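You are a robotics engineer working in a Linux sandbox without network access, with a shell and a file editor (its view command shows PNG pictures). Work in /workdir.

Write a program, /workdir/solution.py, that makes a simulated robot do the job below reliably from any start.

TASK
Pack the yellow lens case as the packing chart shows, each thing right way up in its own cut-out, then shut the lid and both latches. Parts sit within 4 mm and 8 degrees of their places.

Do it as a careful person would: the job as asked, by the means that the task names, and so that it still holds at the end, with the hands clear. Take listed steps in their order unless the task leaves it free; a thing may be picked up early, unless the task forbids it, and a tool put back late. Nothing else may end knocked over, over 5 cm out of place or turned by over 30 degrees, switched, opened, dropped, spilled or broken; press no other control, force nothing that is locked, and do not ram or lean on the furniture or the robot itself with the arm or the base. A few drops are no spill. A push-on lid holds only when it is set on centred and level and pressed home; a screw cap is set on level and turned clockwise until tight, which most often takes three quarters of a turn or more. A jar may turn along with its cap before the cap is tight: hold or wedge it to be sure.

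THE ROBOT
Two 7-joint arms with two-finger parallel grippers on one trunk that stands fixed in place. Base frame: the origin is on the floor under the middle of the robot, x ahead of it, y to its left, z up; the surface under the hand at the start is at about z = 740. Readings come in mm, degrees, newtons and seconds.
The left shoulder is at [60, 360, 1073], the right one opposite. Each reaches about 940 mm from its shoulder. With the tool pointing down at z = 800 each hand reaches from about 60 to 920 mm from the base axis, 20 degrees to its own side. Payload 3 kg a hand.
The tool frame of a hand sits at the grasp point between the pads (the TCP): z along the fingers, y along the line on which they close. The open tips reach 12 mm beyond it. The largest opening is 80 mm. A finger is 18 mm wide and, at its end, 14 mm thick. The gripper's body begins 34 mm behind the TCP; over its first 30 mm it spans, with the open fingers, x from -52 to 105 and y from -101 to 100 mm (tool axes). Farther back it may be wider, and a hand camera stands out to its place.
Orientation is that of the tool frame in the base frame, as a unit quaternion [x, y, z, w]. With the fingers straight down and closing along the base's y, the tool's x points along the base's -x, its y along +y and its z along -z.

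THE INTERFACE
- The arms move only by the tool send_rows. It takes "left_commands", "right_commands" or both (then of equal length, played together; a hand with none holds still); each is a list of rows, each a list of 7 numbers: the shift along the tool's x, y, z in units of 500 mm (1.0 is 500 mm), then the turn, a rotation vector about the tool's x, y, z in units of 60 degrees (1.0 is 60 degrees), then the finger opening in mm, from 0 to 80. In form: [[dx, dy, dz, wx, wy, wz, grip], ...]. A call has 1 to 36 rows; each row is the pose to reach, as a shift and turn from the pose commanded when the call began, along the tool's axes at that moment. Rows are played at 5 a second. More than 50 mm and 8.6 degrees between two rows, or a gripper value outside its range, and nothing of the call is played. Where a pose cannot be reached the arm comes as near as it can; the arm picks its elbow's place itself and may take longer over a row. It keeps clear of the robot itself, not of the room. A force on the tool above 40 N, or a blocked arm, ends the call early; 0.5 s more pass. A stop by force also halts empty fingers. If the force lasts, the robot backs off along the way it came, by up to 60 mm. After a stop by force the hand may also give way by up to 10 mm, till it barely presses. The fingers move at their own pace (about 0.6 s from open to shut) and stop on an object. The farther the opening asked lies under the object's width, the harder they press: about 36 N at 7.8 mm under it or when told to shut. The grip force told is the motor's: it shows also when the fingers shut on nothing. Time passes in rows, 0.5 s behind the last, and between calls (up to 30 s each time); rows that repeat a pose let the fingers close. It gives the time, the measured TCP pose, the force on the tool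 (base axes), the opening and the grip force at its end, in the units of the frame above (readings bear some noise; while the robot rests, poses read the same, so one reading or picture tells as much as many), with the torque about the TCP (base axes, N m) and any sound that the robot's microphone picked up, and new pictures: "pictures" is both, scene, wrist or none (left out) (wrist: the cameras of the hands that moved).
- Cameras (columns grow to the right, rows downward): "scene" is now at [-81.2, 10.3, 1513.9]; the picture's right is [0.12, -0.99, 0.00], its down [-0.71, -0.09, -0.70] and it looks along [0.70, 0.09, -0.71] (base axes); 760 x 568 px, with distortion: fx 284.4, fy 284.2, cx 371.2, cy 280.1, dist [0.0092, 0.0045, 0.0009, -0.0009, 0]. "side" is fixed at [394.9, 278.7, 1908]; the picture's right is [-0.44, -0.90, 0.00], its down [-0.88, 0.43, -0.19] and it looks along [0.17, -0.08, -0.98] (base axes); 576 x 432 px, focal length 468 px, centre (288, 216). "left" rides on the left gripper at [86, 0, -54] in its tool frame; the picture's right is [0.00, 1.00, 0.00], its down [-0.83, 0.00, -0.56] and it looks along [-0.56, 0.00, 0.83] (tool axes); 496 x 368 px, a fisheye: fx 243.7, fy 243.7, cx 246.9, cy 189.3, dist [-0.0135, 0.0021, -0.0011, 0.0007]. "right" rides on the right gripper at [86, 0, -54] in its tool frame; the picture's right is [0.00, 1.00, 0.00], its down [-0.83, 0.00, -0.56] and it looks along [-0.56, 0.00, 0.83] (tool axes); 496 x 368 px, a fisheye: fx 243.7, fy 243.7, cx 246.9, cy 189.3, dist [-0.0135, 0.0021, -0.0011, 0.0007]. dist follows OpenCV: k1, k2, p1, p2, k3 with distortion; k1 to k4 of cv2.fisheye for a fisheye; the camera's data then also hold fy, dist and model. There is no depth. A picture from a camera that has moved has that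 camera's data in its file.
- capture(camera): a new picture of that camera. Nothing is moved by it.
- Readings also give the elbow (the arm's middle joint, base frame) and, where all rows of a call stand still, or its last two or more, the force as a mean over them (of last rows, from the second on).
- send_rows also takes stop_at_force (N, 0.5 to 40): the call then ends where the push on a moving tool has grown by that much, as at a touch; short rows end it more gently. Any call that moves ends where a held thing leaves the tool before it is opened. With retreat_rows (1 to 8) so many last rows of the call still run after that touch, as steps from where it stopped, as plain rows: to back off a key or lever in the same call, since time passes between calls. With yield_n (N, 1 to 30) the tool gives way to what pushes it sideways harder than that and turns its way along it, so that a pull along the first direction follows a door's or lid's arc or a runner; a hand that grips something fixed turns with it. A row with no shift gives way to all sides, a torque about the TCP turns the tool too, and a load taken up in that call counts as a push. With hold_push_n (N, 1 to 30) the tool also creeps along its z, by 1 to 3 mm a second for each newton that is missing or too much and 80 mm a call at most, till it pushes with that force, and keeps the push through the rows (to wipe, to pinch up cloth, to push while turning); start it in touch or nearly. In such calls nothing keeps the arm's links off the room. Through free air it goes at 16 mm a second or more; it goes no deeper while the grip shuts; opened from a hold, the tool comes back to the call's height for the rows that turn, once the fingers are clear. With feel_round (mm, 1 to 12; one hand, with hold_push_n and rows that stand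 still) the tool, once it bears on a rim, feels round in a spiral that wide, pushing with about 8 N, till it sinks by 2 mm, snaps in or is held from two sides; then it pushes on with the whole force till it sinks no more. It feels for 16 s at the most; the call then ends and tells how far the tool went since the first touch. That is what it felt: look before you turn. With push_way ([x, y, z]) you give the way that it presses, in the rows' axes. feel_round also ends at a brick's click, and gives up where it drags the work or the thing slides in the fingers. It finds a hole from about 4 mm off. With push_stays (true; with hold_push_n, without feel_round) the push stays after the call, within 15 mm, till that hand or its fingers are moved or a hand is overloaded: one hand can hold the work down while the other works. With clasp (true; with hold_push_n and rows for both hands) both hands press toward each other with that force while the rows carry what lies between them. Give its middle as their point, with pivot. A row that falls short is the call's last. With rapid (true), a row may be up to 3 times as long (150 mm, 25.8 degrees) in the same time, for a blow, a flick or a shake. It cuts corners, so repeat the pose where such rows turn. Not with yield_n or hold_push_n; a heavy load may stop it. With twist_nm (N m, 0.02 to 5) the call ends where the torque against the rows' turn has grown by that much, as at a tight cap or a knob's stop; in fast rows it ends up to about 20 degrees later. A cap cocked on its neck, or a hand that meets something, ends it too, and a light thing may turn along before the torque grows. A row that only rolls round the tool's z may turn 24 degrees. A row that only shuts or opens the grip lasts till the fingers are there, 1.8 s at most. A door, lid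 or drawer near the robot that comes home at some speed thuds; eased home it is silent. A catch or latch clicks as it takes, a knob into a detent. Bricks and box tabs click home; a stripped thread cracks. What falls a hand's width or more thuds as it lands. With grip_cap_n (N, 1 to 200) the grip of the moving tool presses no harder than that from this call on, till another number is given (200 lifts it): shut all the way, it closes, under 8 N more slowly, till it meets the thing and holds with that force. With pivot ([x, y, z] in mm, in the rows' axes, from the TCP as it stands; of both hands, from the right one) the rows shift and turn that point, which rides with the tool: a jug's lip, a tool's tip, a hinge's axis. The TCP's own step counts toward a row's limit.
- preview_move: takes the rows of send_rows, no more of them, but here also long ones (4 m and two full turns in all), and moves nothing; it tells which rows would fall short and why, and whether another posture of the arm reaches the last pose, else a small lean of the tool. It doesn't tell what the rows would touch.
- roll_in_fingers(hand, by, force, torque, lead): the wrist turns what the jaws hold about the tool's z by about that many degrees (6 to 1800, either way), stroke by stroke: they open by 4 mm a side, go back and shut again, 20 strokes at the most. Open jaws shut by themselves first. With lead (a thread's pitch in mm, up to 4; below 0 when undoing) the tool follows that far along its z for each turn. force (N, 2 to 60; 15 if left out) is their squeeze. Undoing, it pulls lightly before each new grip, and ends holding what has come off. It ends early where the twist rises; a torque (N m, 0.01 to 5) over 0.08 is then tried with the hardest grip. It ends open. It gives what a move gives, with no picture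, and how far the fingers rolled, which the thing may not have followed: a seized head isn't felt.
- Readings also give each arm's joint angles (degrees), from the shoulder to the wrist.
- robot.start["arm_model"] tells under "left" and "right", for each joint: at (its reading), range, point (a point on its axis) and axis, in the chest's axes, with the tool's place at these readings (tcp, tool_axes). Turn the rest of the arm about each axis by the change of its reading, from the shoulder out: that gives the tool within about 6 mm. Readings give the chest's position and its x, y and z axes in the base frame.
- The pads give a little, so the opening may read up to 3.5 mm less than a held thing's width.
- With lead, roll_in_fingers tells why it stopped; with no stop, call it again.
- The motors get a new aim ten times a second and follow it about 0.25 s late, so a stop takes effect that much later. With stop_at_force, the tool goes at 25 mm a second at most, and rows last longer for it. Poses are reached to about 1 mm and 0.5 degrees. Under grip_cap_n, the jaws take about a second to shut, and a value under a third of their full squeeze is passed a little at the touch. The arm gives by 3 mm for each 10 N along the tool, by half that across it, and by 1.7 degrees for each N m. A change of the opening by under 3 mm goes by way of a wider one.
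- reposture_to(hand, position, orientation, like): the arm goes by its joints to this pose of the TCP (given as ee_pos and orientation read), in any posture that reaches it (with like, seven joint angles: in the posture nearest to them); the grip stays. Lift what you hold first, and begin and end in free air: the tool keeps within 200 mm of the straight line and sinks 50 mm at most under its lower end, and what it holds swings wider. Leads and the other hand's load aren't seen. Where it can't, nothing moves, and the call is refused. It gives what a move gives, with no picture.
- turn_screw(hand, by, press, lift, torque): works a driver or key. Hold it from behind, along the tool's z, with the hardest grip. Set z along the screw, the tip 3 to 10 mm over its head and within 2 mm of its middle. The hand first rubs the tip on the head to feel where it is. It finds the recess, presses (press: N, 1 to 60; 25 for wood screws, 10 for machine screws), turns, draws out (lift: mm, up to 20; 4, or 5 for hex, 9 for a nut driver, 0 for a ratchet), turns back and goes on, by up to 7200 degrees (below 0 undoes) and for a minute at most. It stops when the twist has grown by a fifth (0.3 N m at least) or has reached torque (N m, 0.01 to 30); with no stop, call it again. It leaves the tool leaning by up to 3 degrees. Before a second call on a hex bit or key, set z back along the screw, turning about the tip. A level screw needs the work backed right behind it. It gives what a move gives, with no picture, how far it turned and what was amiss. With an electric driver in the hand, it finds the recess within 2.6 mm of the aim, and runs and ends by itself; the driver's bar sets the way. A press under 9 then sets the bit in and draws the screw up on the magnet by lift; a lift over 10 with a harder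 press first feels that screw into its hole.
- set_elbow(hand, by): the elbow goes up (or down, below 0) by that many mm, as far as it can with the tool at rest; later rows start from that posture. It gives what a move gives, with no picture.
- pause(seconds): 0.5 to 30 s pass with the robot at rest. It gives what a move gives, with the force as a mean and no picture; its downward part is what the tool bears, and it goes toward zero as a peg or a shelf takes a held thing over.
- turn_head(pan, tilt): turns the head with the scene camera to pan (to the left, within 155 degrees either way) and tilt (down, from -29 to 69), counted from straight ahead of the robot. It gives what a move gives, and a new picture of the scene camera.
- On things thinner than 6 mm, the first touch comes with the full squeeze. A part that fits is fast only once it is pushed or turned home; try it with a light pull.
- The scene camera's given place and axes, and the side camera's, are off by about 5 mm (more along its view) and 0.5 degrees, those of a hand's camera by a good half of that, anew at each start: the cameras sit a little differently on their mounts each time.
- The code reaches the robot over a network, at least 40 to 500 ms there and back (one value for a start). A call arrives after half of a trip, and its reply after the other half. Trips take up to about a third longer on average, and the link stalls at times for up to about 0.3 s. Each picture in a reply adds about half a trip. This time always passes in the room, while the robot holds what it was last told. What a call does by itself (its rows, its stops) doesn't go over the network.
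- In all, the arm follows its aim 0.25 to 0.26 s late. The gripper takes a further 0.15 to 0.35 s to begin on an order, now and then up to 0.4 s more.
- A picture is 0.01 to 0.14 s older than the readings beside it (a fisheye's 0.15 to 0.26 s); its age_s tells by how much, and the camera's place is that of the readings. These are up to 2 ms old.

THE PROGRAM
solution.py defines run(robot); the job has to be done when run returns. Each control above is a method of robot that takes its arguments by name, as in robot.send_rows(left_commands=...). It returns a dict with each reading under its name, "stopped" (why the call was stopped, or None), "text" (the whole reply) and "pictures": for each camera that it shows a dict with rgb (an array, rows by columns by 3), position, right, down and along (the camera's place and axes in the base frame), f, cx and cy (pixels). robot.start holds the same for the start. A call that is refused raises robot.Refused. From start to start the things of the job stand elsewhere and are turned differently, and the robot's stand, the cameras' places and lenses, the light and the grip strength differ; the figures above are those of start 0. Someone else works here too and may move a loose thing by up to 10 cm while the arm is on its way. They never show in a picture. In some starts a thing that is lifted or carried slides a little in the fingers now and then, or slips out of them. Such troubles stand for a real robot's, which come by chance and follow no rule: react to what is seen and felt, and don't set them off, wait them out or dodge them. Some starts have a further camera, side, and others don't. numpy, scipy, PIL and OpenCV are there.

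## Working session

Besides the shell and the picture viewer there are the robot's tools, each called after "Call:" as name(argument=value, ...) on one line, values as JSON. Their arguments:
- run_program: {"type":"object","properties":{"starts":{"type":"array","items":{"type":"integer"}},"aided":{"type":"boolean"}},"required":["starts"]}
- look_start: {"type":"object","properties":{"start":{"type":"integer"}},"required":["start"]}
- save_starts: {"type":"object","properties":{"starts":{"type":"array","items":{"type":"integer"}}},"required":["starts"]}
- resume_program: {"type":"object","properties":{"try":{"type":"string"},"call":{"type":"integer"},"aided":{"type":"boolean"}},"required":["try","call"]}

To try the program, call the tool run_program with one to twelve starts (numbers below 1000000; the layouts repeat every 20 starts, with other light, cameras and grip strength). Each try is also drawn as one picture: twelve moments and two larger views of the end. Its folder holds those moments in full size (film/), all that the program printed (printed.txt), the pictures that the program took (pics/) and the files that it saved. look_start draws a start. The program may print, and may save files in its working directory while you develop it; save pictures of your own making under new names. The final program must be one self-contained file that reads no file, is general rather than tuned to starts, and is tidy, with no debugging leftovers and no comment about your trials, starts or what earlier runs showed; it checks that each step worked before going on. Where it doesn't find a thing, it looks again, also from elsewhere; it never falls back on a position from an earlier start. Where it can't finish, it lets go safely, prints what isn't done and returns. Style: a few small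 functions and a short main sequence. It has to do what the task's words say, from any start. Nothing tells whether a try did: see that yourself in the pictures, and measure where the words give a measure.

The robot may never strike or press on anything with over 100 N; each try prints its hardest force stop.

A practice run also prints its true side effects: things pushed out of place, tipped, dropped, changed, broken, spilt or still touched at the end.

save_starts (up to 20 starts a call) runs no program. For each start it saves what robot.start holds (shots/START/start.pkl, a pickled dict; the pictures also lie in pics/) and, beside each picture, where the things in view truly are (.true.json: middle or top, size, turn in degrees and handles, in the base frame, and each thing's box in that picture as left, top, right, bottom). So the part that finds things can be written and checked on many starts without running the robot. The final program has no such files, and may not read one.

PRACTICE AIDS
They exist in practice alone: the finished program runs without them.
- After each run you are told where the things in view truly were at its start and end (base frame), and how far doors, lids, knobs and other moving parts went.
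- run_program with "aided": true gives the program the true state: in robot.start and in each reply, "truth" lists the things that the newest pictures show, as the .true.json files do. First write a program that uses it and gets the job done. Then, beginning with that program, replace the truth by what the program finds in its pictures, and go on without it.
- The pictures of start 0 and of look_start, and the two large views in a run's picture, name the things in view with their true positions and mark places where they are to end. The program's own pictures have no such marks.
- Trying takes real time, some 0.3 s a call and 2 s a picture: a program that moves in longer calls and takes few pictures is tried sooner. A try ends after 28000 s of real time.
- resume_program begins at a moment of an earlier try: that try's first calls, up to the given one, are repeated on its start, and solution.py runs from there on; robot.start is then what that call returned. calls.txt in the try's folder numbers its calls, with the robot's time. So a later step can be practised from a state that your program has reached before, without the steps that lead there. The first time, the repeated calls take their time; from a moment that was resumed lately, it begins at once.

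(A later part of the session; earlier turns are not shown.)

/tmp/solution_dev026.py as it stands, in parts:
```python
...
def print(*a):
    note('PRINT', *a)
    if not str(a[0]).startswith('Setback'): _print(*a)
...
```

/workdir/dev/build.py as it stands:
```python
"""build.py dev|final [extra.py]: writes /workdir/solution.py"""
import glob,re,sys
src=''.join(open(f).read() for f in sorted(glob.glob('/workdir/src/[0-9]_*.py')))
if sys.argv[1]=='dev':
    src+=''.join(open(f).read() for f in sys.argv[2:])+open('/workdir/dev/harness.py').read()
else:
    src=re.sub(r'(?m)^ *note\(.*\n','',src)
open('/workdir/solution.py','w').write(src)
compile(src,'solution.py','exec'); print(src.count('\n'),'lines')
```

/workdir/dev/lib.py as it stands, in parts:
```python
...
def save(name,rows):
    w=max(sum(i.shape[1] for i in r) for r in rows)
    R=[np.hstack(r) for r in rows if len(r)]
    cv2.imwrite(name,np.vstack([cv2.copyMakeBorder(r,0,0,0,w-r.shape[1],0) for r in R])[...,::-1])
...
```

Call:
run_program(starts=[190,191,192,193,194,195,196,197,198,199], aided=false)

```text
start 190: the program ran to its end; ended at 898 s after 470 calls; force stops 0; side effects: none; picture: runs/030_start190/film.png
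truly, at the start (base frame, mm): wide lens middle [862.0, -145.0, 770.0], turned -1.0 degrees; portrait lens middle [762.0, 397.0, 778.0], turned 106.0 degrees; fisheye lens middle [628.0, 373.0, 765.0], turned -41.0 degrees; air blower middle [641.0, -283.0, 783.0], turned 151.0 degrees; flash unit middle [838.0, -302.0, 777.0], turned 39.0 degrees; orange battery middle [621.0, -170.0, 767.0], turned -77.0 degrees; orange battery middle [609.0, 519.0, 767.0], turned -34.0 degrees; filter wallet middle [776.0, 295.0, 769.0], turned -21.0 degrees; card holder middle [511.0, -63.0, 763.0], turned -87.0 degrees; lens brush middle [763.0, 566.0, 751.0], turned -171.0 degrees; left lens case latch middle [531.0, 183.0, 776.0], turned to 70.0 degrees (shut 0.0, open 70.0); right lens case latch middle [531.0, 13.0, 776.0], turned to 70.0 degrees (shut 0.0, open 70.0); yellow lens case middle [657.0, 98.0, 772.0], turned -90.0 degrees; lens case lid middle [813.0, 98.0, 898.0], turned to 100.0 degrees (shut 0.0, open 100.0)
truly, at the end (base frame, mm): wide lens middle [709.0, 191.0, 800.0], turned 2.0 degrees; portrait lens middle [708.0, 115.0, 794.0], turned 122.0 degrees; fisheye lens middle [707.0, 49.0, 801.0], turned -41.0 degrees; air blower middle [708.0, -7.0, 793.0], turned 141.0 degrees; flash unit middle [621.0, 189.0, 795.0], turned 90.0 degrees; orange battery middle [642.0, 89.0, 799.0], turned -90.0 degrees; orange battery middle [642.0, 131.0, 799.0], turned -90.0 degrees; filter wallet middle [647.0, 18.0, 797.0], turned 90.0 degrees; card holder middle [600.0, 12.0, 801.0], turned -90.0 degrees; lens brush middle [592.0, 104.0, 801.0], turned 90.0 degrees
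truly, parts that move: left lens case latch turns from 0 (shut) to 70 (open) degrees: 70 at the start, 0 to 70 on the way, 0 at the end; right lens case latch turns from 0 (shut) to 70 (open) degrees: 70 at the start, -0 to 70 on the way, 0 at the end; lens case lid turns from 0 (shut) to 100 (open) degrees: 100 at the start, 0 to 100 on the way, -0 at the end
Setback: the right arm stopped: stopped (right hand): the held thing left the tool; the commanded pose is now the measured one.
The case is packed, and its lid and both latches are shut.

start 191: the program ran to its end; ended at 781 s after 395 calls; force stops 0; side effects: none; picture: runs/030_start191/film.png
truly, at the start (base frame, mm): wide lens middle [539.0, -355.0, 770.0], turned -82.0 degrees; portrait lens middle [655.0, 237.0, 778.0], turned -26.0 degrees; fisheye lens middle [578.0, 238.0, 765.0], turned -162.0 degrees; air blower middle [643.0, -350.0, 783.0], turned 178.0 degrees; flash unit middle [434.0, -426.0, 777.0], turned 7.0 degrees; orange battery middle [528.0, -264.0, 767.0], turned 95.0 degrees; orange battery middle [772.0, 415.0, 767.0], turned 97.0 degrees; filter wallet middle [594.0, 398.0, 769.0], turned -53.0 degrees; card holder middle [436.0, -275.0, 763.0], turned 40.0 degrees; lens brush middle [474.0, 195.0, 751.0], turned -135.0 degrees; right lens case latch middle [431.0, -137.0, 776.0], turned to 70.0 degrees (shut 0.0, open 70.0); lens case lid middle [713.0, -52.0, 898.0], turned to 100.0 degrees (shut 0.0, open 100.0); yellow lens case middle [557.0, -52.0, 772.0], turned -90.0 degrees; left lens case latch middle [431.0, 33.0, 776.0], turned to 70.0 degrees (shut 0.0, open 70.0); packing chart middle [933.0, 221.0, 873.0], turned -91.0 degrees
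truly, at the end (base frame, mm): wide lens middle [607.0, 42.0, 800.0], turned -78.0 degrees; portrait lens middle [606.0, -34.0, 794.0], turned 9.0 degrees; fisheye lens middle [605.0, -100.0, 801.0], turned -132.0 degrees; air blower middle [604.0, -156.0, 793.0], turned -176.0 degrees; flash unit middle [521.0, 41.0, 795.0], turned 89.0 degrees; orange battery middle [540.0, -17.0, 799.0], turned 89.0 degrees; orange battery middle [539.0, -58.0, 799.0], turned 89.0 degrees; filter wallet middle [544.0, -130.0, 797.0], turned -91.0 degrees; lens brush middle [491.0, -44.0, 801.0], turned 89.0 degrees; left lens case latch middle [455.0, 36.0, 800.0], turned to 0.0 degrees (shut 0.0, open 70.0); right lens case latch middle [452.0, -134.0, 800.0], turned to 0.0 degrees (shut 0.0, open 70.0)
truly, parts that move: right lens case latch turns from 0 (shut) to 70 (open) degrees: 70 at the start, 0 to 70 on the way, 0 at the end; lens case lid turns from 0 (shut) to 100 (open) degrees: 100 at the start, -0 to 100 on the way, -0 at the end; left lens case latch turns from 0 (shut) to 70 (open) degrees: 70 at the start, -0 to 70 on the way, 0 at the end
Setback: the left arm stopped: stopped (left hand): the held thing left the tool; the commanded pose is now the measured one.
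The case is packed, and its lid and both latches are shut.

start 192: the program ran to its end; ended at 972 s after 506 calls; force stops 0; side effects: none; picture: runs/030_start192/film.png
truly, at the start (base frame, mm): wide lens middle [552.0, -169.0, 770.0], turned 163.0 degrees; portrait lens middle [583.0, 376.0, 778.0], turned -148.0 degrees; fisheye lens middle [364.0, 298.0, 765.0], turned 92.0 degrees; air blower middle [491.0, -301.0, 783.0], turned 164.0 degrees; flash unit middle [300.0, 76.0, 777.0], turned 56.0 degrees; orange battery middle [305.0, -26.0, 767.0], turned -17.0 degrees; orange battery middle [602.0, 506.0, 767.0], turned -69.0 degrees; filter wallet middle [332.0, 358.0, 769.0], turned -155.0 degrees; card holder middle [467.0, -99.0, 763.0], turned 0.0 degrees; lens brush middle [410.0, 465.0, 751.0], turned -149.0 degrees; packing chart middle [754.0, 391.0, 873.0], turned -89.0 degrees; lens case lid middle [613.0, 98.0, 898.0], turned to 100.0 degrees (shut 0.0, open 100.0); yellow lens case middle [457.0, 98.0, 772.0], turned -90.0 degrees; left lens case latch middle [331.0, 183.0, 776.0], turned to 70.0 degrees (shut 0.0, open 70.0)
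truly, at the end (base frame, mm): wide lens middle [507.0, 191.0, 800.0], turned 138.0 degrees; portrait lens middle [507.0, 115.0, 794.0], turned 138.0 degrees; fisheye lens middle [507.0, 49.0, 801.0], turned 126.0 degrees; air blower middle [507.0, -8.0, 793.0], turned 174.0 degrees; flash unit middle [421.0, 189.0, 795.0], turned 90.0 degrees; orange battery middle [442.0, 88.0, 799.0], turned -90.0 degrees; orange battery middle [441.0, 130.0, 799.0], turned 90.0 degrees; filter wallet middle [448.0, 16.0, 797.0], turned 90.0 degrees; card holder middle [400.0, 11.0, 801.0], turned 90.0 degrees; lens brush middle [392.0, 103.0, 801.0], turned 90.0 degrees; packing chart middle [754.0, 391.0, 873.0], turned -89.0 degrees; right lens case latch middle [355.0, 13.0, 800.0], turned to 0.0 degrees (shut 0.0, open 70.0); left lens case latch middle [355.0, 183.0, 800.0], turned to 0.0 degrees (shut 0.0, open 70.0)
truly, parts that move: lens case lid turns from 0 (shut) to 100 (open) degrees: 100 at the start, 0 to 100 on the way, -0 at the end; left lens case latch turns from 0 (shut) to 70 (open) degrees: 70 at the start, 0 to 70 on the way, 0 at the end; right lens case latch turns from 0 (shut) to 70 (open) degrees: 70 at the start, 0 to 70 on the way, 0 at the end
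Setback: the left arm stopped: stopped (left hand): the held thing left the tool; the commanded pose is now the measured one.
Setback: the left arm stopped: stopped (left hand): the held thing left the tool; the commanded pose is now the measured one.
Setback: the right arm stopped: stopped in row 9 (right hand): the held thing left the tool; the commanded pose is now the measured one.
The case is packed, and its lid and both latches are shut.

start 193: the program ran to its end; ended at 973 s after 494 calls; force stops 0; side effects: none; picture: runs/030_start193/film.png
truly, at the start (base frame, mm): wide lens middle [775.0, -65.0, 770.0], turned -152.0 degrees; portrait lens middle [660.0, 426.0, 778.0], turned -4.0 degrees; fisheye lens middle [493.0, 262.0, 765.0], turned -38.0 degrees; air blower middle [490.0, -312.0, 783.0], turned -84.0 degrees; flash unit middle [598.0, -254.0, 777.0], turned -9.0 degrees; orange battery middle [578.0, -359.0, 767.0], turned -97.0 degrees; orange battery middle [534.0, 334.0, 767.0], turned -44.0 degrees; filter wallet middle [608.0, 351.0, 769.0], turned -30.0 degrees; card holder middle [741.0, -185.0, 763.0], turned 143.0 degrees; lens brush middle [426.0, 269.0, 751.0], turned 105.0 degrees; left lens case latch middle [481.0, 133.0, 776.0], turned to 70.0 degrees (shut 0.0, open 70.0); right lens case latch middle [481.0, -37.0, 776.0], turned to 70.0 degrees (shut 0.0, open 70.0); yellow lens case middle [607.0, 48.0, 772.0], turned -90.0 degrees; lens case lid middle [763.0, 48.0, 898.0], turned to 100.0 degrees (shut 0.0, open 100.0); packing chart middle [836.0, 321.0, 873.0], turned -91.0 degrees
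truly, at the end (base frame, mm): wide lens middle [654.0, 142.0, 800.0], turned 106.0 degrees; portrait lens middle [654.0, 66.0, 794.0], turned 10.0 degrees; fisheye lens middle [654.0, 0.0, 801.0], turned 24.0 degrees; air blower middle [653.0, -57.0, 793.0], turned -75.0 degrees; flash unit middle [570.0, 140.0, 795.0], turned 90.0 degrees; orange battery middle [589.0, 41.0, 799.0], turned -90.0 degrees; orange battery middle [590.0, 82.0, 799.0], turned -90.0 degrees; filter wallet middle [595.0, -30.0, 797.0], turned -90.0 degrees; card holder middle [547.0, -36.0, 801.0], turned -90.0 degrees; lens brush middle [540.0, 55.0, 801.0], turned 90.0 degrees; left lens case latch middle [503.0, 134.0, 800.0], turned to 0.0 degrees (shut 0.0, open 70.0); right lens case latch middle [502.0, -36.0, 800.0], turned to 0.1 degrees (shut 0.0, open 70.0)
truly, parts that move: left lens case latch turns from 0 (shut) to 70 (open) degrees: 70 at the start, -0 to 70 on the way, 0 at the end; right lens case latch turns from 0 (shut) to 70 (open) degrees: 70 at the start, 0.1 to 70 on the way, 0.1 at the end; lens case lid turns from 0 (shut) to 100 (open) degrees: 100 at the start, 0 to 100 on the way, -0 at the end
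Setback: the fisheye lens is not where it was.
Setback: things have moved near the wide lens.
Setback: the wide lens is not where it was.
The case is packed, and its lid and both latches are shut.

start 194: the program ran to its end; ended at 694 s after 351 calls; force stops 0; side effects: none; picture: runs/030_start194/film.png
truly, at the start (base frame, mm): wide lens middle [614.0, -135.0, 770.0], turned -143.0 degrees; portrait lens middle [495.0, 363.0, 778.0], turned 2.0 degrees; fisheye lens middle [346.0, 315.0, 765.0], turned 94.0 degrees; air blower middle [429.0, -268.0, 783.0], turned -28.0 degrees; flash unit middle [519.0, -271.0, 777.0], turned 66.0 degrees; orange battery middle [455.0, -178.0, 767.0], turned 63.0 degrees; orange battery middle [556.0, 414.0, 767.0], turned 171.0 degrees; filter wallet middle [381.0, 457.0, 769.0], turned 171.0 degrees; card holder middle [379.0, -180.0, 763.0], turned 58.0 degrees; lens brush middle [301.0, 480.0, 751.0], turned 72.0 degrees; lens case lid middle [613.0, 48.0, 898.0], turned to 100.0 degrees (shut 0.0, open 100.0); left lens case latch middle [331.0, 133.0, 776.0], turned to 70.0 degrees (shut 0.0, open 70.0); yellow lens case middle [457.0, 48.0, 772.0], turned -90.0 degrees; right lens case latch middle [331.0, -37.0, 776.0], turned to 70.0 degrees (shut 0.0, open 70.0); packing chart middle [730.0, 390.0, 873.0], turned -85.0 degrees
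truly, at the end (base frame, mm): wide lens middle [506.0, 141.0, 800.0], turned 32.0 degrees; portrait lens middle [506.0, 66.0, 794.0], turned 22.0 degrees; fisheye lens middle [506.0, -1.0, 801.0], turned -47.0 degrees; air blower middle [506.0, -58.0, 793.0], turned -35.0 degrees; flash unit middle [420.0, 140.0, 795.0], turned 90.0 degrees; orange battery middle [440.0, 81.0, 799.0], turned 90.0 degrees; orange battery middle [440.0, 39.0, 799.0], turned -90.0 degrees; filter wallet middle [447.0, -33.0, 797.0], turned 90.0 degrees; card holder middle [398.0, -38.0, 801.0], turned 90.0 degrees; lens brush middle [391.0, 53.0, 801.0], turned -90.0 degrees; packing chart middle [730.0, 390.0, 873.0], turned -85.0 degrees; left lens case latch middle [354.0, 133.0, 800.0], turned to 0.0 degrees (shut 0.0, open 70.0); right lens case latch middle [354.0, -37.0, 800.0], turned to 0.1 degrees (shut 0.0, open 70.0)
truly, parts that move: lens case lid turns from 0 (shut) to 100 (open) degrees: 100 at the start, -0 to 100 on the way, -0 at the end; left lens case latch turns from 0 (shut) to 70 (open) degrees: 70 at the start, 0 to 70 on the way, 0 at the end; right lens case latch turns from 0 (shut) to 70 (open) degrees: 70 at the start, -0 to 70 on the way, 0.1 at the end
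The case is packed, and its lid and both latches are shut.

start 195: the program ran to its end; ended at 716 s after 356 calls; force stops 0; side effects: none; picture: runs/030_start195/film.png
truly, at the start (base frame, mm): wide lens middle [792.0, -199.0, 770.0], turned 85.0 degrees; portrait lens middle [667.0, 443.0, 778.0], turned -46.0 degrees; fisheye lens middle [501.0, 212.0, 765.0], turned 6.0 degrees; air blower middle [792.0, -375.0, 783.0], turned -94.0 degrees; flash unit middle [539.0, -304.0, 777.0], turned -98.0 degrees; orange battery middle [689.0, -232.0, 767.0], turned -27.0 degrees; orange battery middle [579.0, 140.0, 767.0], turned 52.0 degrees; filter wallet middle [775.0, 384.0, 769.0], turned 63.0 degrees; card holder middle [493.0, -236.0, 763.0], turned -7.0 degrees; lens brush middle [582.0, 289.0, 751.0], turned -27.0 degrees; lens case lid middle [763.0, -52.0, 898.0], turned to 100.0 degrees (shut 0.0, open 100.0); left lens case latch middle [481.0, 33.0, 776.0], turned to 70.0 degrees (shut 0.0, open 70.0); right lens case latch middle [481.0, -137.0, 776.0], turned to 70.0 degrees (shut 0.0, open 70.0); yellow lens case middle [607.0, -52.0, 772.0], turned -90.0 degrees
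truly, at the end (base frame, mm): wide lens middle [658.0, 41.0, 800.0], turned 157.0 degrees; portrait lens middle [657.0, -35.0, 794.0], turned -5.0 degrees; fisheye lens middle [657.0, -101.0, 801.0], turned 33.0 degrees; flash unit middle [572.0, 40.0, 795.0], turned -90.0 degrees; orange battery middle [591.0, -17.0, 799.0], turned -90.0 degrees; orange battery middle [591.0, -60.0, 799.0], turned 90.0 degrees; filter wallet middle [596.0, -132.0, 797.0], turned -90.0 degrees; card holder middle [549.0, -138.0, 801.0], turned 90.0 degrees; lens brush middle [542.0, -45.0, 801.0], turned -90.0 degrees; left lens case latch middle [505.0, 34.0, 800.0], turned to 0.0 degrees (shut 0.0, open 70.0); right lens case latch middle [504.0, -136.0, 800.0], turned to 0.1 degrees (shut 0.0, open 70.0)
truly, parts that move: lens case lid turns from 0 (shut) to 100 (open) degrees: 100 at the start, -0 to 100 on the way, -0 at the end; left lens case latch turns from 0 (shut) to 70 (open) degrees: 70 at the start, -0 to 70 on the way, 0 at the end; right lens case latch turns from 0 (shut) to 70 (open) degrees: 70 at the start, 0.1 to 70 on the way, 0.1 at the end
The case is packed, and its lid and both latches are shut.

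start 196: the program ran to its end; ended at 848 s after 472 calls; force stops 0; side effects: none; picture: runs/030_start196/film.png
truly, at the start (base frame, mm): wide lens middle [616.0, -156.0, 770.0], turned -31.0 degrees; portrait lens middle [558.0, 492.0, 778.0], turned -2.0 degrees; fisheye lens middle [612.0, 406.0, 765.0], turned -176.0 degrees; air blower middle [517.0, -272.0, 783.0], turned -92.0 degrees; flash unit middle [357.0, -131.0, 777.0], turned 35.0 degrees; orange battery middle [499.0, -350.0, 767.0], turned -142.0 degrees; orange battery middle [535.0, 296.0, 767.0], turned 20.0 degrees; filter wallet middle [600.0, 326.0, 769.0], turned 112.0 degrees; card holder middle [399.0, -209.0, 763.0], turned -139.0 degrees; lens brush middle [384.0, 318.0, 751.0], turned -103.0 degrees; lens case lid middle [663.0, 48.0, 898.0], turned to 100.0 degrees (shut 0.0, open 100.0); right lens case latch middle [381.0, -37.0, 776.0], turned to 70.0 degrees (shut 0.0, open 70.0); yellow lens case middle [507.0, 48.0, 772.0], turned -90.0 degrees; left lens case latch middle [381.0, 133.0, 776.0], turned to 70.0 degrees (shut 0.0, open 70.0); packing chart middle [846.0, 341.0, 873.0], turned -91.0 degrees
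truly, at the end (base frame, mm): wide lens middle [557.0, 141.0, 800.0], turned -68.0 degrees; portrait lens middle [557.0, 66.0, 794.0], turned -1.0 degrees; fisheye lens middle [558.0, 0.0, 801.0], turned -144.0 degrees; air blower middle [557.0, -56.0, 793.0], turned -97.0 degrees; flash unit middle [472.0, 140.0, 795.0], turned -90.0 degrees; orange battery middle [491.0, 39.0, 799.0], turned -90.0 degrees; orange battery middle [491.0, 81.0, 799.0], turned 90.0 degrees; filter wallet middle [497.0, -32.0, 797.0], turned 90.0 degrees; card holder middle [449.0, -39.0, 801.0], turned -90.0 degrees; left lens case latch middle [405.0, 133.0, 800.0], turned to 0.0 degrees (shut 0.0, open 70.0); right lens case latch middle [405.0, -37.0, 800.0], turned to 0.1 degrees (shut 0.0, open 70.0)
truly, parts that move: lens case lid turns from 0 (shut) to 100 (open) degrees: 100 at the start, -0 to 100 on the way, -0 at the end; right lens case latch turns from 0 (shut) to 70 (open) degrees: 70 at the start, 0.1 to 70 on the way, 0.1 at the end; left lens case latch turns from 0 (shut) to 70 (open) degrees: 70 at the start, 0 to 70 on the way, 0 at the end
Setback: the right arm stopped: stopped (right hand): the held thing left the tool; the commanded pose is now the measured one.
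Setback: the right arm stopped: stopped (right hand): the held thing left the tool; the commanded pose is now the measured one.
The case is packed, and its lid and both latches are shut.

start 197: the program ran to its end; ended at 1069 s after 592 calls; force stops 0; side effects: none; picture: runs/030_start197/film.png
truly, at the start (base frame, mm): wide lens middle [445.0, -134.0, 770.0], turned 120.0 degrees; portrait lens middle [452.0, 384.0, 778.0], turned -61.0 degrees; fisheye lens middle [425.0, 287.0, 765.0], turned -100.0 degrees; air blower middle [406.0, -267.0, 783.0], turned -85.0 degrees; flash unit middle [347.0, -154.0, 777.0], turned 73.0 degrees; orange battery middle [524.0, -367.0, 767.0], turned 124.0 degrees; orange battery middle [629.0, 300.0, 767.0], turned -27.0 degrees; filter wallet middle [621.0, 218.0, 769.0], turned 88.0 degrees; card holder middle [292.0, -9.0, 763.0], turned -67.0 degrees; lens brush middle [361.0, 527.0, 751.0], turned -164.0 degrees; lens case lid middle [613.0, 98.0, 898.0], turned to 100.0 degrees (shut 0.0, open 100.0); packing chart middle [813.0, 384.0, 873.0], turned -94.0 degrees; yellow lens case middle [457.0, 98.0, 772.0], turned -90.0 degrees; left lens case latch middle [331.0, 183.0, 776.0], turned to 70.0 degrees (shut 0.0, open 70.0)
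truly, at the end (base frame, mm): wide lens middle [507.0, 192.0, 800.0], turned 88.0 degrees; portrait lens middle [507.0, 116.0, 794.0], turned -47.0 degrees; fisheye lens middle [506.0, 50.0, 801.0], turned -39.0 degrees; air blower middle [506.0, -8.0, 793.0], turned -34.0 degrees; flash unit middle [421.0, 190.0, 795.0], turned 90.0 degrees; orange battery middle [441.0, 90.0, 799.0], turned 90.0 degrees; orange battery middle [442.0, 132.0, 799.0], turned 90.0 degrees; card holder middle [399.0, 12.0, 801.0], turned -91.0 degrees; lens brush middle [392.0, 104.0, 801.0], turned 90.0 degrees; right lens case latch middle [355.0, 13.0, 800.0], turned to 0.0 degrees (shut 0.0, open 70.0); left lens case latch middle [355.0, 183.0, 800.0], turned to 0.0 degrees (shut 0.0, open 70.0)
truly, parts that move: lens case lid turns from 0 (shut) to 100 (open) degrees: 100 at the start, -0 to 100 on the way, -0 at the end; left lens case latch turns from 0 (shut) to 70 (open) degrees: 70 at the start, 0 to 70 on the way, 0 at the end; right lens case latch turns from 0 (shut) to 70 (open) degrees: 70 at the start, -0 to 70 on the way, 0 at the end
Setback: the right arm stopped: stopped in row 7 (right hand): the held thing left the tool; the commanded pose is now the measured one.
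Setback: the right arm stopped: stopped in row 7 (right hand): the held thing left the tool; the commanded pose is now the measured one.
Setback: the right arm stopped: stopped in row 7 (right hand): the held thing left the tool; the commanded pose is now the measured one.
Setback: the right arm stopped: stopped in row 7 (right hand): the held thing left the tool; the commanded pose is now the measured one.
Setback: the left arm stopped: stopped in row 7 (left hand): the held thing left the tool; the commanded pose is now the measured one.
The case is packed, and its lid and both latches are shut.

start 198: the program ran to its end; ended at 746 s after 413 calls; force stops 0; side effects: none; picture: runs/030_start198/film.png
truly, at the start (base frame, mm): wide lens middle [758.0, -102.0, 770.0], turned 104.0 degrees; portrait lens middle [638.0, 490.0, 778.0], turned 109.0 degrees; fisheye lens middle [489.0, 364.0, 765.0], turned -145.0 degrees; air blower middle [621.0, -330.0, 783.0], turned -54.0 degrees; flash unit middle [678.0, -44.0, 777.0], turned -174.0 degrees; orange battery middle [417.0, -256.0, 767.0], turned 46.0 degrees; orange battery middle [508.0, 551.0, 767.0], turned 49.0 degrees; filter wallet middle [750.0, 314.0, 769.0], turned 141.0 degrees; card holder middle [461.0, -135.0, 763.0], turned 18.0 degrees; lens brush middle [496.0, 502.0, 751.0], turned 7.0 degrees; left lens case latch middle [431.0, 233.0, 776.0], turned to 70.0 degrees (shut 0.0, open 70.0); yellow lens case middle [557.0, 148.0, 772.0], turned -90.0 degrees; lens case lid middle [713.0, 148.0, 898.0], turned to 100.0 degrees (shut 0.0, open 100.0); right lens case latch middle [431.0, 63.0, 776.0], turned to 70.0 degrees (shut 0.0, open 70.0)
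truly, at the end (base frame, mm): wide lens middle [607.0, 242.0, 800.0], turned 103.0 degrees; portrait lens middle [607.0, 165.0, 794.0], turned 118.0 degrees; fisheye lens middle [607.0, 99.0, 801.0], turned -139.0 degrees; air blower middle [608.0, 43.0, 793.0], turned -47.0 degrees; flash unit middle [521.0, 239.0, 795.0], turned -90.0 degrees; orange battery middle [542.0, 181.0, 799.0], turned 90.0 degrees; orange battery middle [542.0, 140.0, 799.0], turned 90.0 degrees; filter wallet middle [548.0, 68.0, 797.0], turned -90.0 degrees; card holder middle [500.0, 62.0, 801.0], turned 89.0 degrees; lens brush middle [491.0, 154.0, 801.0], turned -90.0 degrees; left lens case latch middle [456.0, 234.0, 800.0], turned to 0.0 degrees (shut 0.0, open 70.0); right lens case latch middle [455.0, 64.0, 800.0], turned to 0.2 degrees (shut 0.0, open 70.0)
truly, parts that move: left lens case latch turns from 0 (shut) to 70 (open) degrees: 70 at the start, -0 to 70 on the way, 0 at the end; lens case lid turns from 0 (shut) to 100 (open) degrees: 100 at the start, -0 to 100 on the way, -0 at the end; right lens case latch turns from 0 (shut) to 70 (open) degrees: 70 at the start, 0.2 to 70 on the way, 0.2 at the end
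Setback: the fisheye lens is not where it was.
The case is packed, and its lid and both latches are shut.

start 199: the program ran to its end; ended at 972 s after 500 calls; force stops 1, the hardest at 40 N; side effects: none; picture: runs/030_start199/film.png
truly, at the start (base frame, mm): wide lens middle [630.0, -196.0, 770.0], turned -140.0 degrees; portrait lens middle [720.0, 540.0, 778.0], turned 18.0 degrees; fisheye lens middle [619.0, 270.0, 765.0], turned 23.0 degrees; air blower middle [686.0, -427.0, 783.0], turned -17.0 degrees; flash unit middle [462.0, 49.0, 777.0], turned 106.0 degrees; orange battery middle [552.0, -193.0, 767.0], turned -9.0 degrees; orange battery middle [435.0, 263.0, 767.0], turned -91.0 degrees; filter wallet middle [541.0, 487.0, 769.0], turned -65.0 degrees; card holder middle [774.0, -96.0, 763.0], turned 52.0 degrees; lens brush middle [772.0, 149.0, 751.0], turned -30.0 degrees; left lens case latch middle [481.0, 133.0, 776.0], turned to 70.0 degrees (shut 0.0, open 70.0); lens case lid middle [763.0, 48.0, 898.0], turned to 100.0 degrees (shut 0.0, open 100.0); right lens case latch middle [481.0, -37.0, 776.0], turned to 70.0 degrees (shut 0.0, open 70.0); yellow lens case middle [607.0, 48.0, 772.0], turned -90.0 degrees
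truly, at the end (base frame, mm): wide lens middle [656.0, 142.0, 800.0], turned -154.0 degrees; portrait lens middle [657.0, 66.0, 794.0], turned 52.0 degrees; air blower middle [656.0, -56.0, 793.0], turned -5.0 degrees; flash unit middle [571.0, 141.0, 795.0], turned 91.0 degrees; orange battery middle [591.0, 41.0, 799.0], turned -90.0 degrees; orange battery middle [591.0, 83.0, 799.0], turned -90.0 degrees; filter wallet middle [597.0, -31.0, 797.0], turned -90.0 degrees; card holder middle [548.0, -37.0, 801.0], turned 90.0 degrees; right lens case latch middle [504.0, -37.0, 800.0], turned to 0.0 degrees (shut 0.0, open 70.0); left lens case latch middle [504.0, 133.0, 800.0], turned to 0.0 degrees (shut 0.0, open 70.0)
truly, parts that move: left lens case latch turns from 0 (shut) to 70 (open) degrees: 70 at the start, 0 to 70 on the way, 0 at the end; lens case lid turns from 0 (shut) to 100 (open) degrees: 100 at the start, -0 to 100 on the way, -0 at the end; right lens case latch turns from 0 (shut) to 70 (open) degrees: 70 at the start, 0 to 70 on the way, 0 at the end
Setback: the flash unit did not come to rest in its place.
Setback: the flash unit did not come to rest in its place.
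The case is packed, and its lid and both latches are shut.
```

```bash
cd /workdir; python3 - <<'E'
from PIL import Image, ImageDraw
import glob,os
S=[('029',180),('029',184),('030',191),('030',195),('030',196),('030',197),('030',199)]
W=Image.new('RGB',(496*4,368*4))
k=0
for r,s in S:
    fs=sorted(glob.glob(f'runs/{r}_start{s}/pics/*.png'))
    for f in (fs[-6],fs[-5]):
        im=Image.open(f).convert('RGB').point(lambda v:min(255,int(255*(v/255)**0.7)))
        ImageDraw.Draw(im).text((4,4),f'{s} {os.path.basename(f)}',fill=(255,255,0))
        W.paste(im,(496*(k%4),368*(k//4))); k+=1
W.save('/tmp/chk030.png')
E
cat runs/030_start199/printed.txt; ls runs/030_start199/pics/*.png | xargs -n1 basename | sed 's/.png//' | tr '\n' ' '; grep -v -E "(capture|reposture_to|send_rows)$" runs/030_start199/calls.txt | head
```

```text
Setback: the flash unit did not come to rest in its place.
Setback: the flash unit did not come to rest in its place.
The case is packed, and its lid and both latches are shut.
000_left 000_right 000_scene 000_side 008_left 012_left 016_left 025_right 028_right 032_right 037_right 041_right 048_left 052_left 060_right 063_right 065_right 076_right 083_right 091_left 094_left 096_left 103_left 112_left 120_left 122_left 125_left 135_left 141_left 150_right 152_right 154_right 164_right 173_right 181_left 183_left 186_left 194_left 203_left 207_left 210_left 212_left 218_left 226_left 233_right 235_right 237_right 244_right 249_right 256_left 259_left 261_left 266_left 275_left 277_left 280_left 283_left 286_left 293_left 296_left 299_left 302_left 306_left 313_left 315_left 317_left 319_left 325_left 333_left 351_left 355_left 357_left 365_left 371_left 383_right 386_right 389_right 397_left 399_left 401_left 410_left 417_left 430_right 433_right 435_right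 441_right 447_right 459_left 462_left 465_left 472_right 474_right 476_right 483_right 488_right 491_right 494_right 497_right 499_right 502_right 505_right 519_right 530_right 547_left 
```

View /tmp/chk030.png

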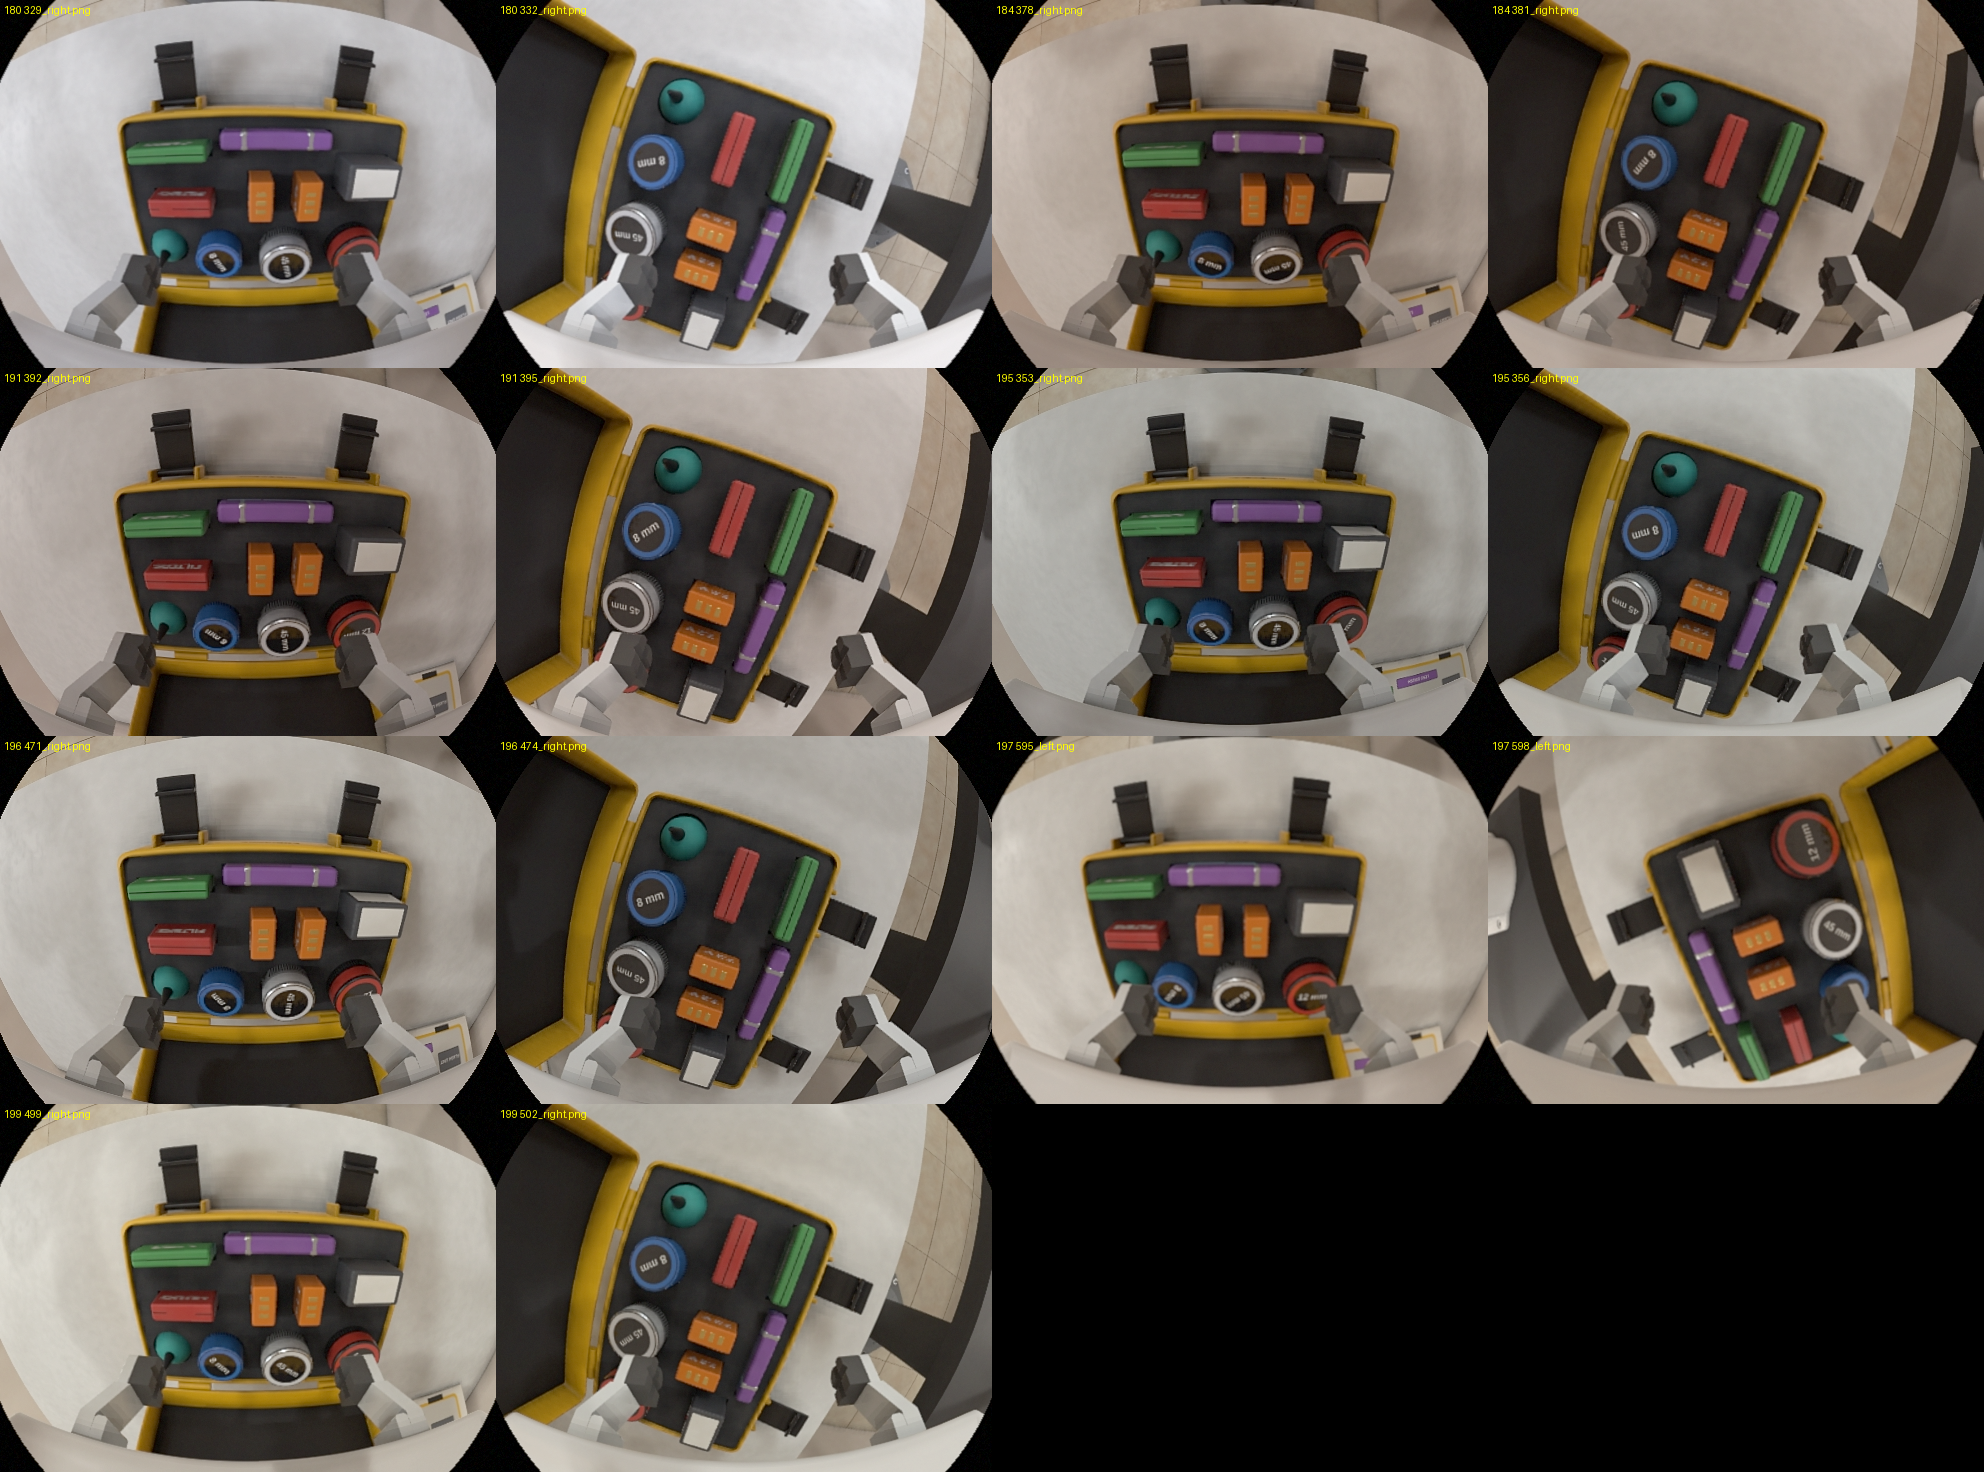

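```bash
cd /workdir && python3 - <<'E'
from PIL import Image, ImageDraw
import json
ns=['256_left','259_left','261_left','266_left','275_left','277_left','286_left','293_left','296_left','306_left','313_left','315_left','317_left','319_left','325_left','333_left']
W=Image.new('RGB',(496*4,368*4))
for k,n in enumerate(ns):
    im=Image.open(f'runs/030_start199/pics/{n}.png').convert('RGB').point(lambda v:min(255,int(255*(v/255)**0.7)))
    j=json.load(open(f'runs/030_start199/pics/{n}.json')); print(n,j['position'],j['along'])
    ImageDraw.Draw(im).text((4,4),n,fill=(255,255,0))
    W.paste(im,(496*(k%4),368*(k//4)))
W.save('/tmp/chk199.png')
E
sed -n 222,300p runs/030_start199/calls.txt | tr '\n' ';'
```

```text
256_left [434.8, 129.0, 971.9] [0.1848, -0.5309, -0.8271]
259_left [434.9, 131.6, 899.8] [0.1631, -0.5377, -0.8272]
261_left [435.3, 130.5, 859.4] [0.1585, -0.5391, -0.8272]
266_left [570.4, 225.7, 933.7] [0.0015, -0.5619, -0.8272]
275_left [572.0, 227.3, 970.1] [0.0146, -0.5625, -0.8267]
277_left [497.0, 67.6, 1008.4] [0.4073, 0.0038, -0.9133]
286_left [573.8, 227.3, 936.0] [-0.0097, -0.5372, -0.8434]
293_left [573.8, 228.2, 973.7] [-0.019, -0.5359, -0.844]
296_left [497.1, 68.3, 1008.1] [0.4127, 0.0035, -0.9109]
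306_left [531.0, 391.6, 878.3] [0.3662, -0.3878, -0.8459]
313_left [528.7, 393.1, 966.0] [0.4244, -0.4512, -0.785]
315_left [530.3, 390.3, 972.5] [0.3987, -0.3945, -0.8279]
317_left [530.6, 388.4, 899.7] [0.3981, -0.3945, -0.8282]
319_left [530.6, 388.7, 860.3] [0.4017, -0.3912, -0.8279]
325_left [570.8, 226.3, 933.7] [0.0055, -0.5625, -0.8268]
333_left [575.3, 223.1, 972.5] [-0.0082, -0.5587, -0.8293]
222 409.1 s capture;223 414.0 s send_rows;224 414.2 s capture;225 417.1 s send_rows;226 417.3 s capture;227 419.7 s send_rows;228 422.1 s send_rows;229 423.8 s reposture_to;230 426.6 s send_rows;231 426.7 s capture;232 428.0 s send_rows;233 428.9 s send_rows;234 429.9 s send_rows;235 430.8 s send_rows;236 432.3 s send_rows;237 449.6 s send_rows;238 451.2 s send_rows;239 451.5 s capture;240 454.7 s reposture_to;241 455.0 s capture;242 457.3 s reposture_to;243 458.9 s reposture_to;244 459.1 s capture;245 461.2 s reposture_to;246 464.4 s reposture_to;247 464.6 s capture;248 469.2 s reposture_to;249 471.9 s send_rows;250 472.1 s capture;251 473.4 s send_rows;252 474.4 s send_rows;253 476.0 s send_rows;254 493.3 s send_rows;255 494.9 s send_rows;256 495.1 s capture;257 498.3 s reposture_to;258 498.6 s capture;259 500.9 s reposture_to;260 502.5 s reposture_to;261 502.8 s capture;262 504.8 s reposture_to;263 508.0 s reposture_to;264 508.2 s capture;265 511.1 s reposture_to;266 513.4 s reposture_to;267 519.1 s send_rows;268 519.3 s capture;269 520.6 s send_rows;270 521.5 s send_rows;271 523.0 s send_rows;272 524.7 s send_rows;273 526.8 s send_rows;274 527.0 s capture;275 528.9 s reposture_to;276 529.1 s capture;277 533.8 s send_rows;278 534.0 s capture;279 536.8 s send_rows;280 537.1 s capture;281 539.7 s send_rows;282 541.8 s send_rows;283 543.9 s reposture_to;284 545.1 s reposture_to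;285 548.6 s send_rows;286 548.8 s capture;287 550.0 s send_rows;288 551.0 s send_rows;289 552.5 s send_rows;290 561.9 s send_rows;291 563.6 s send_rows;292 565.5 s send_rows;293 565.8 s capture;294 570.8 s reposture_to;295 572.3 s reposture_to;296 573.9 s reposture_to;297 576.0 s reposture_to;298 577.5 s reposture_to;299 579.1 s reposture_to;300 581.7 s reposture_to;
```

View /tmp/chk199.png

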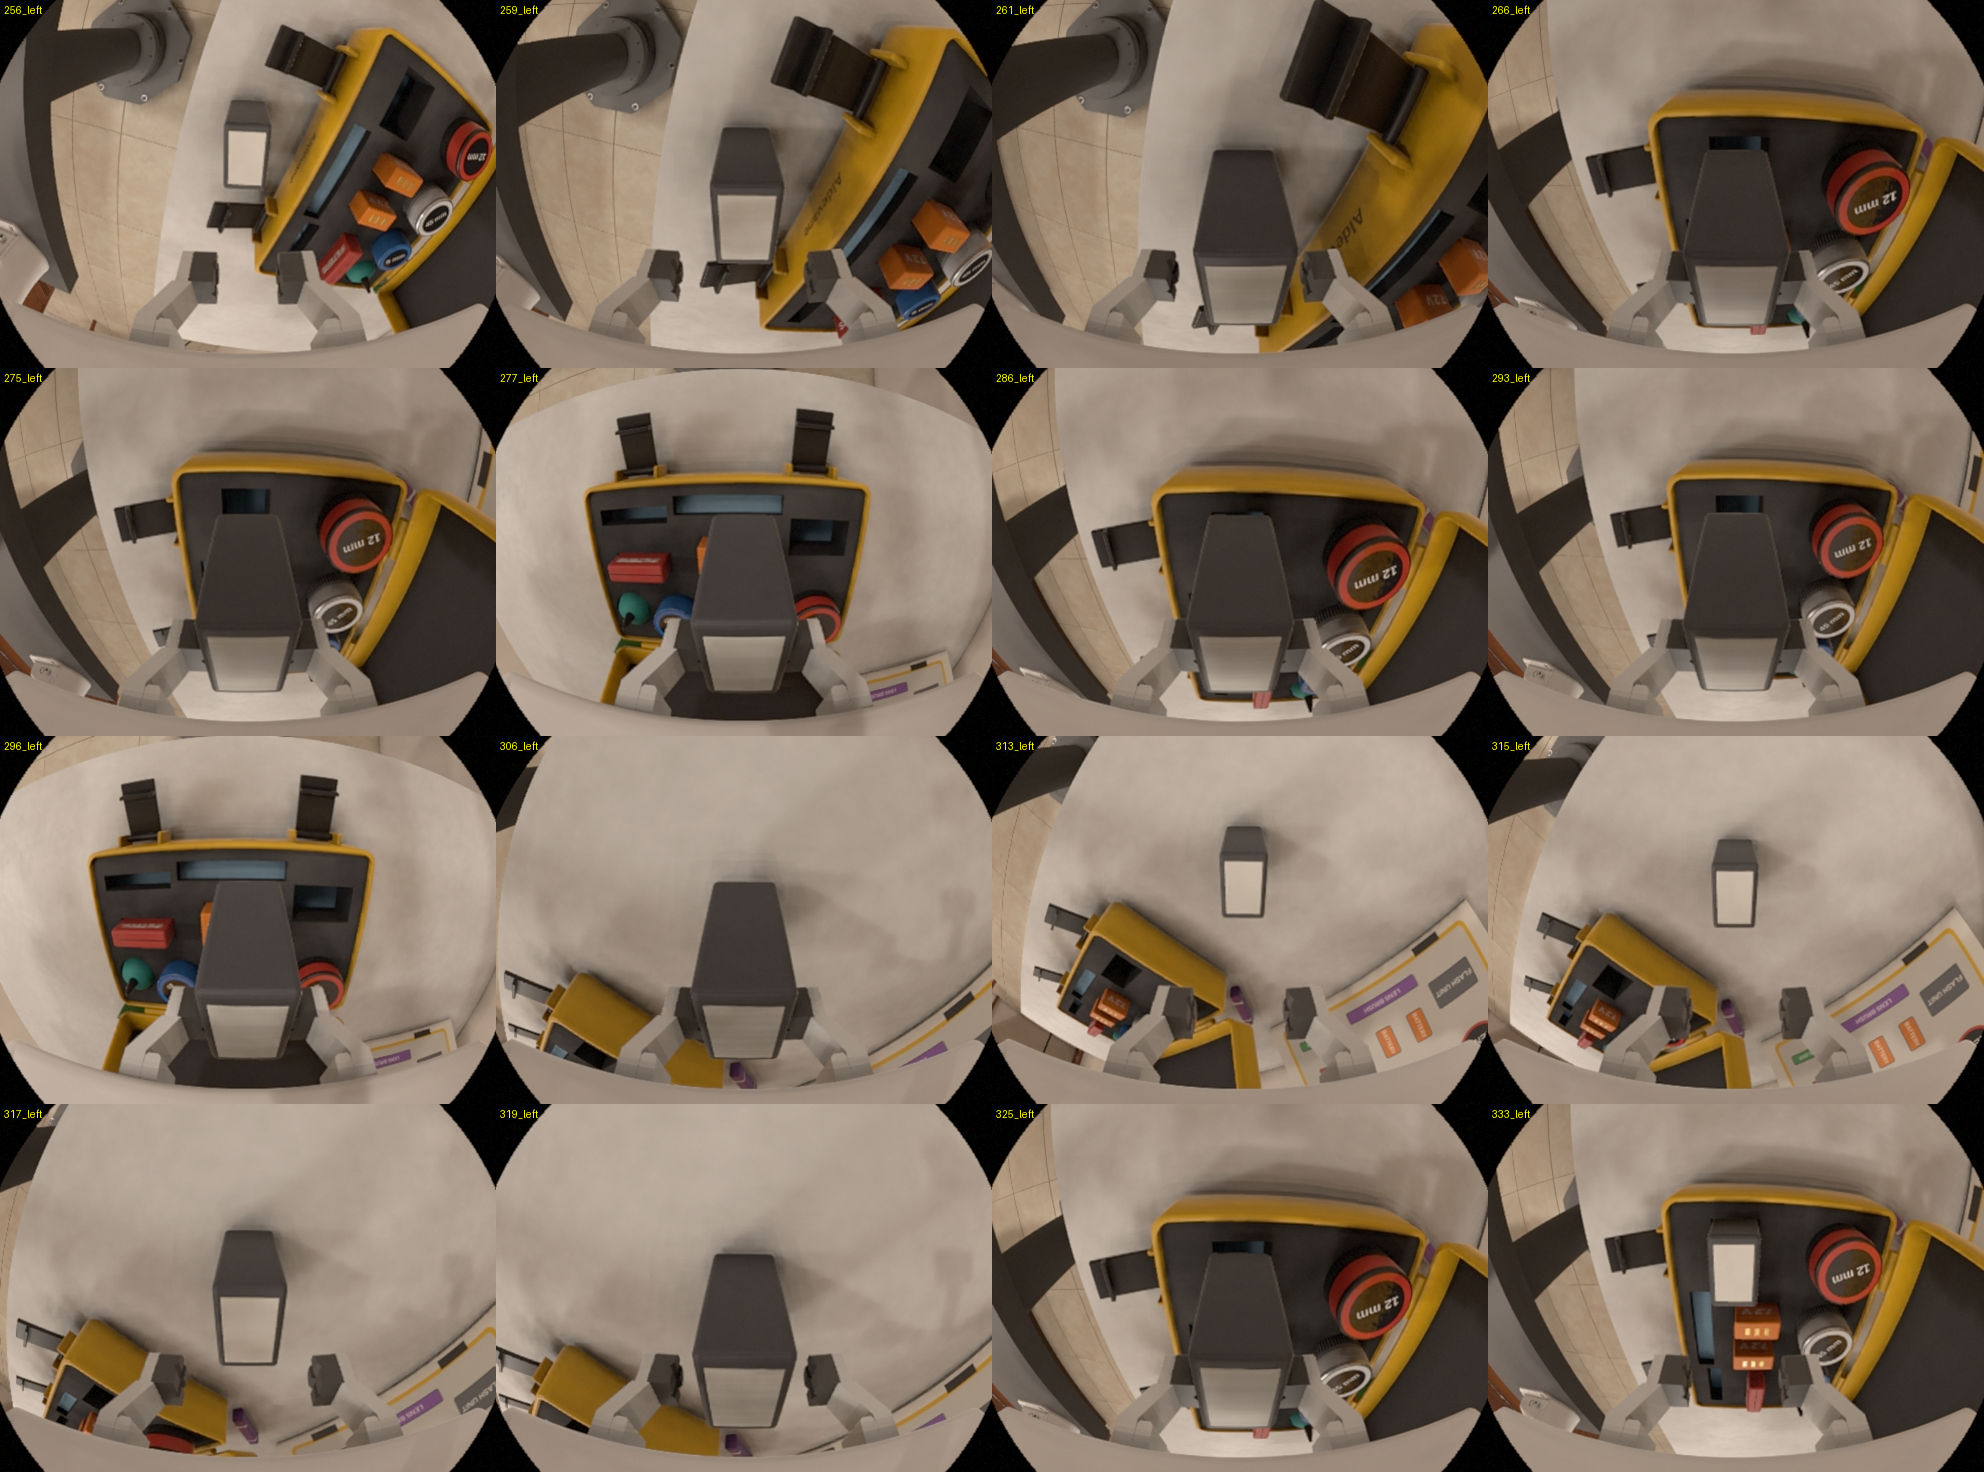

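```bash
cd /workdir && cp solution.py /tmp/solution_final030.py && cp solution.py dev/solution_final030.py && md5sum solution.py runs/030_start199/solution.py && python3 dev/build.py dev
```

```text
1f25d851565837fc87424060be1f65d6  solution.py
1f25d851565837fc87424060be1f65d6  runs/030_start199/solution.py
1909 lines
```

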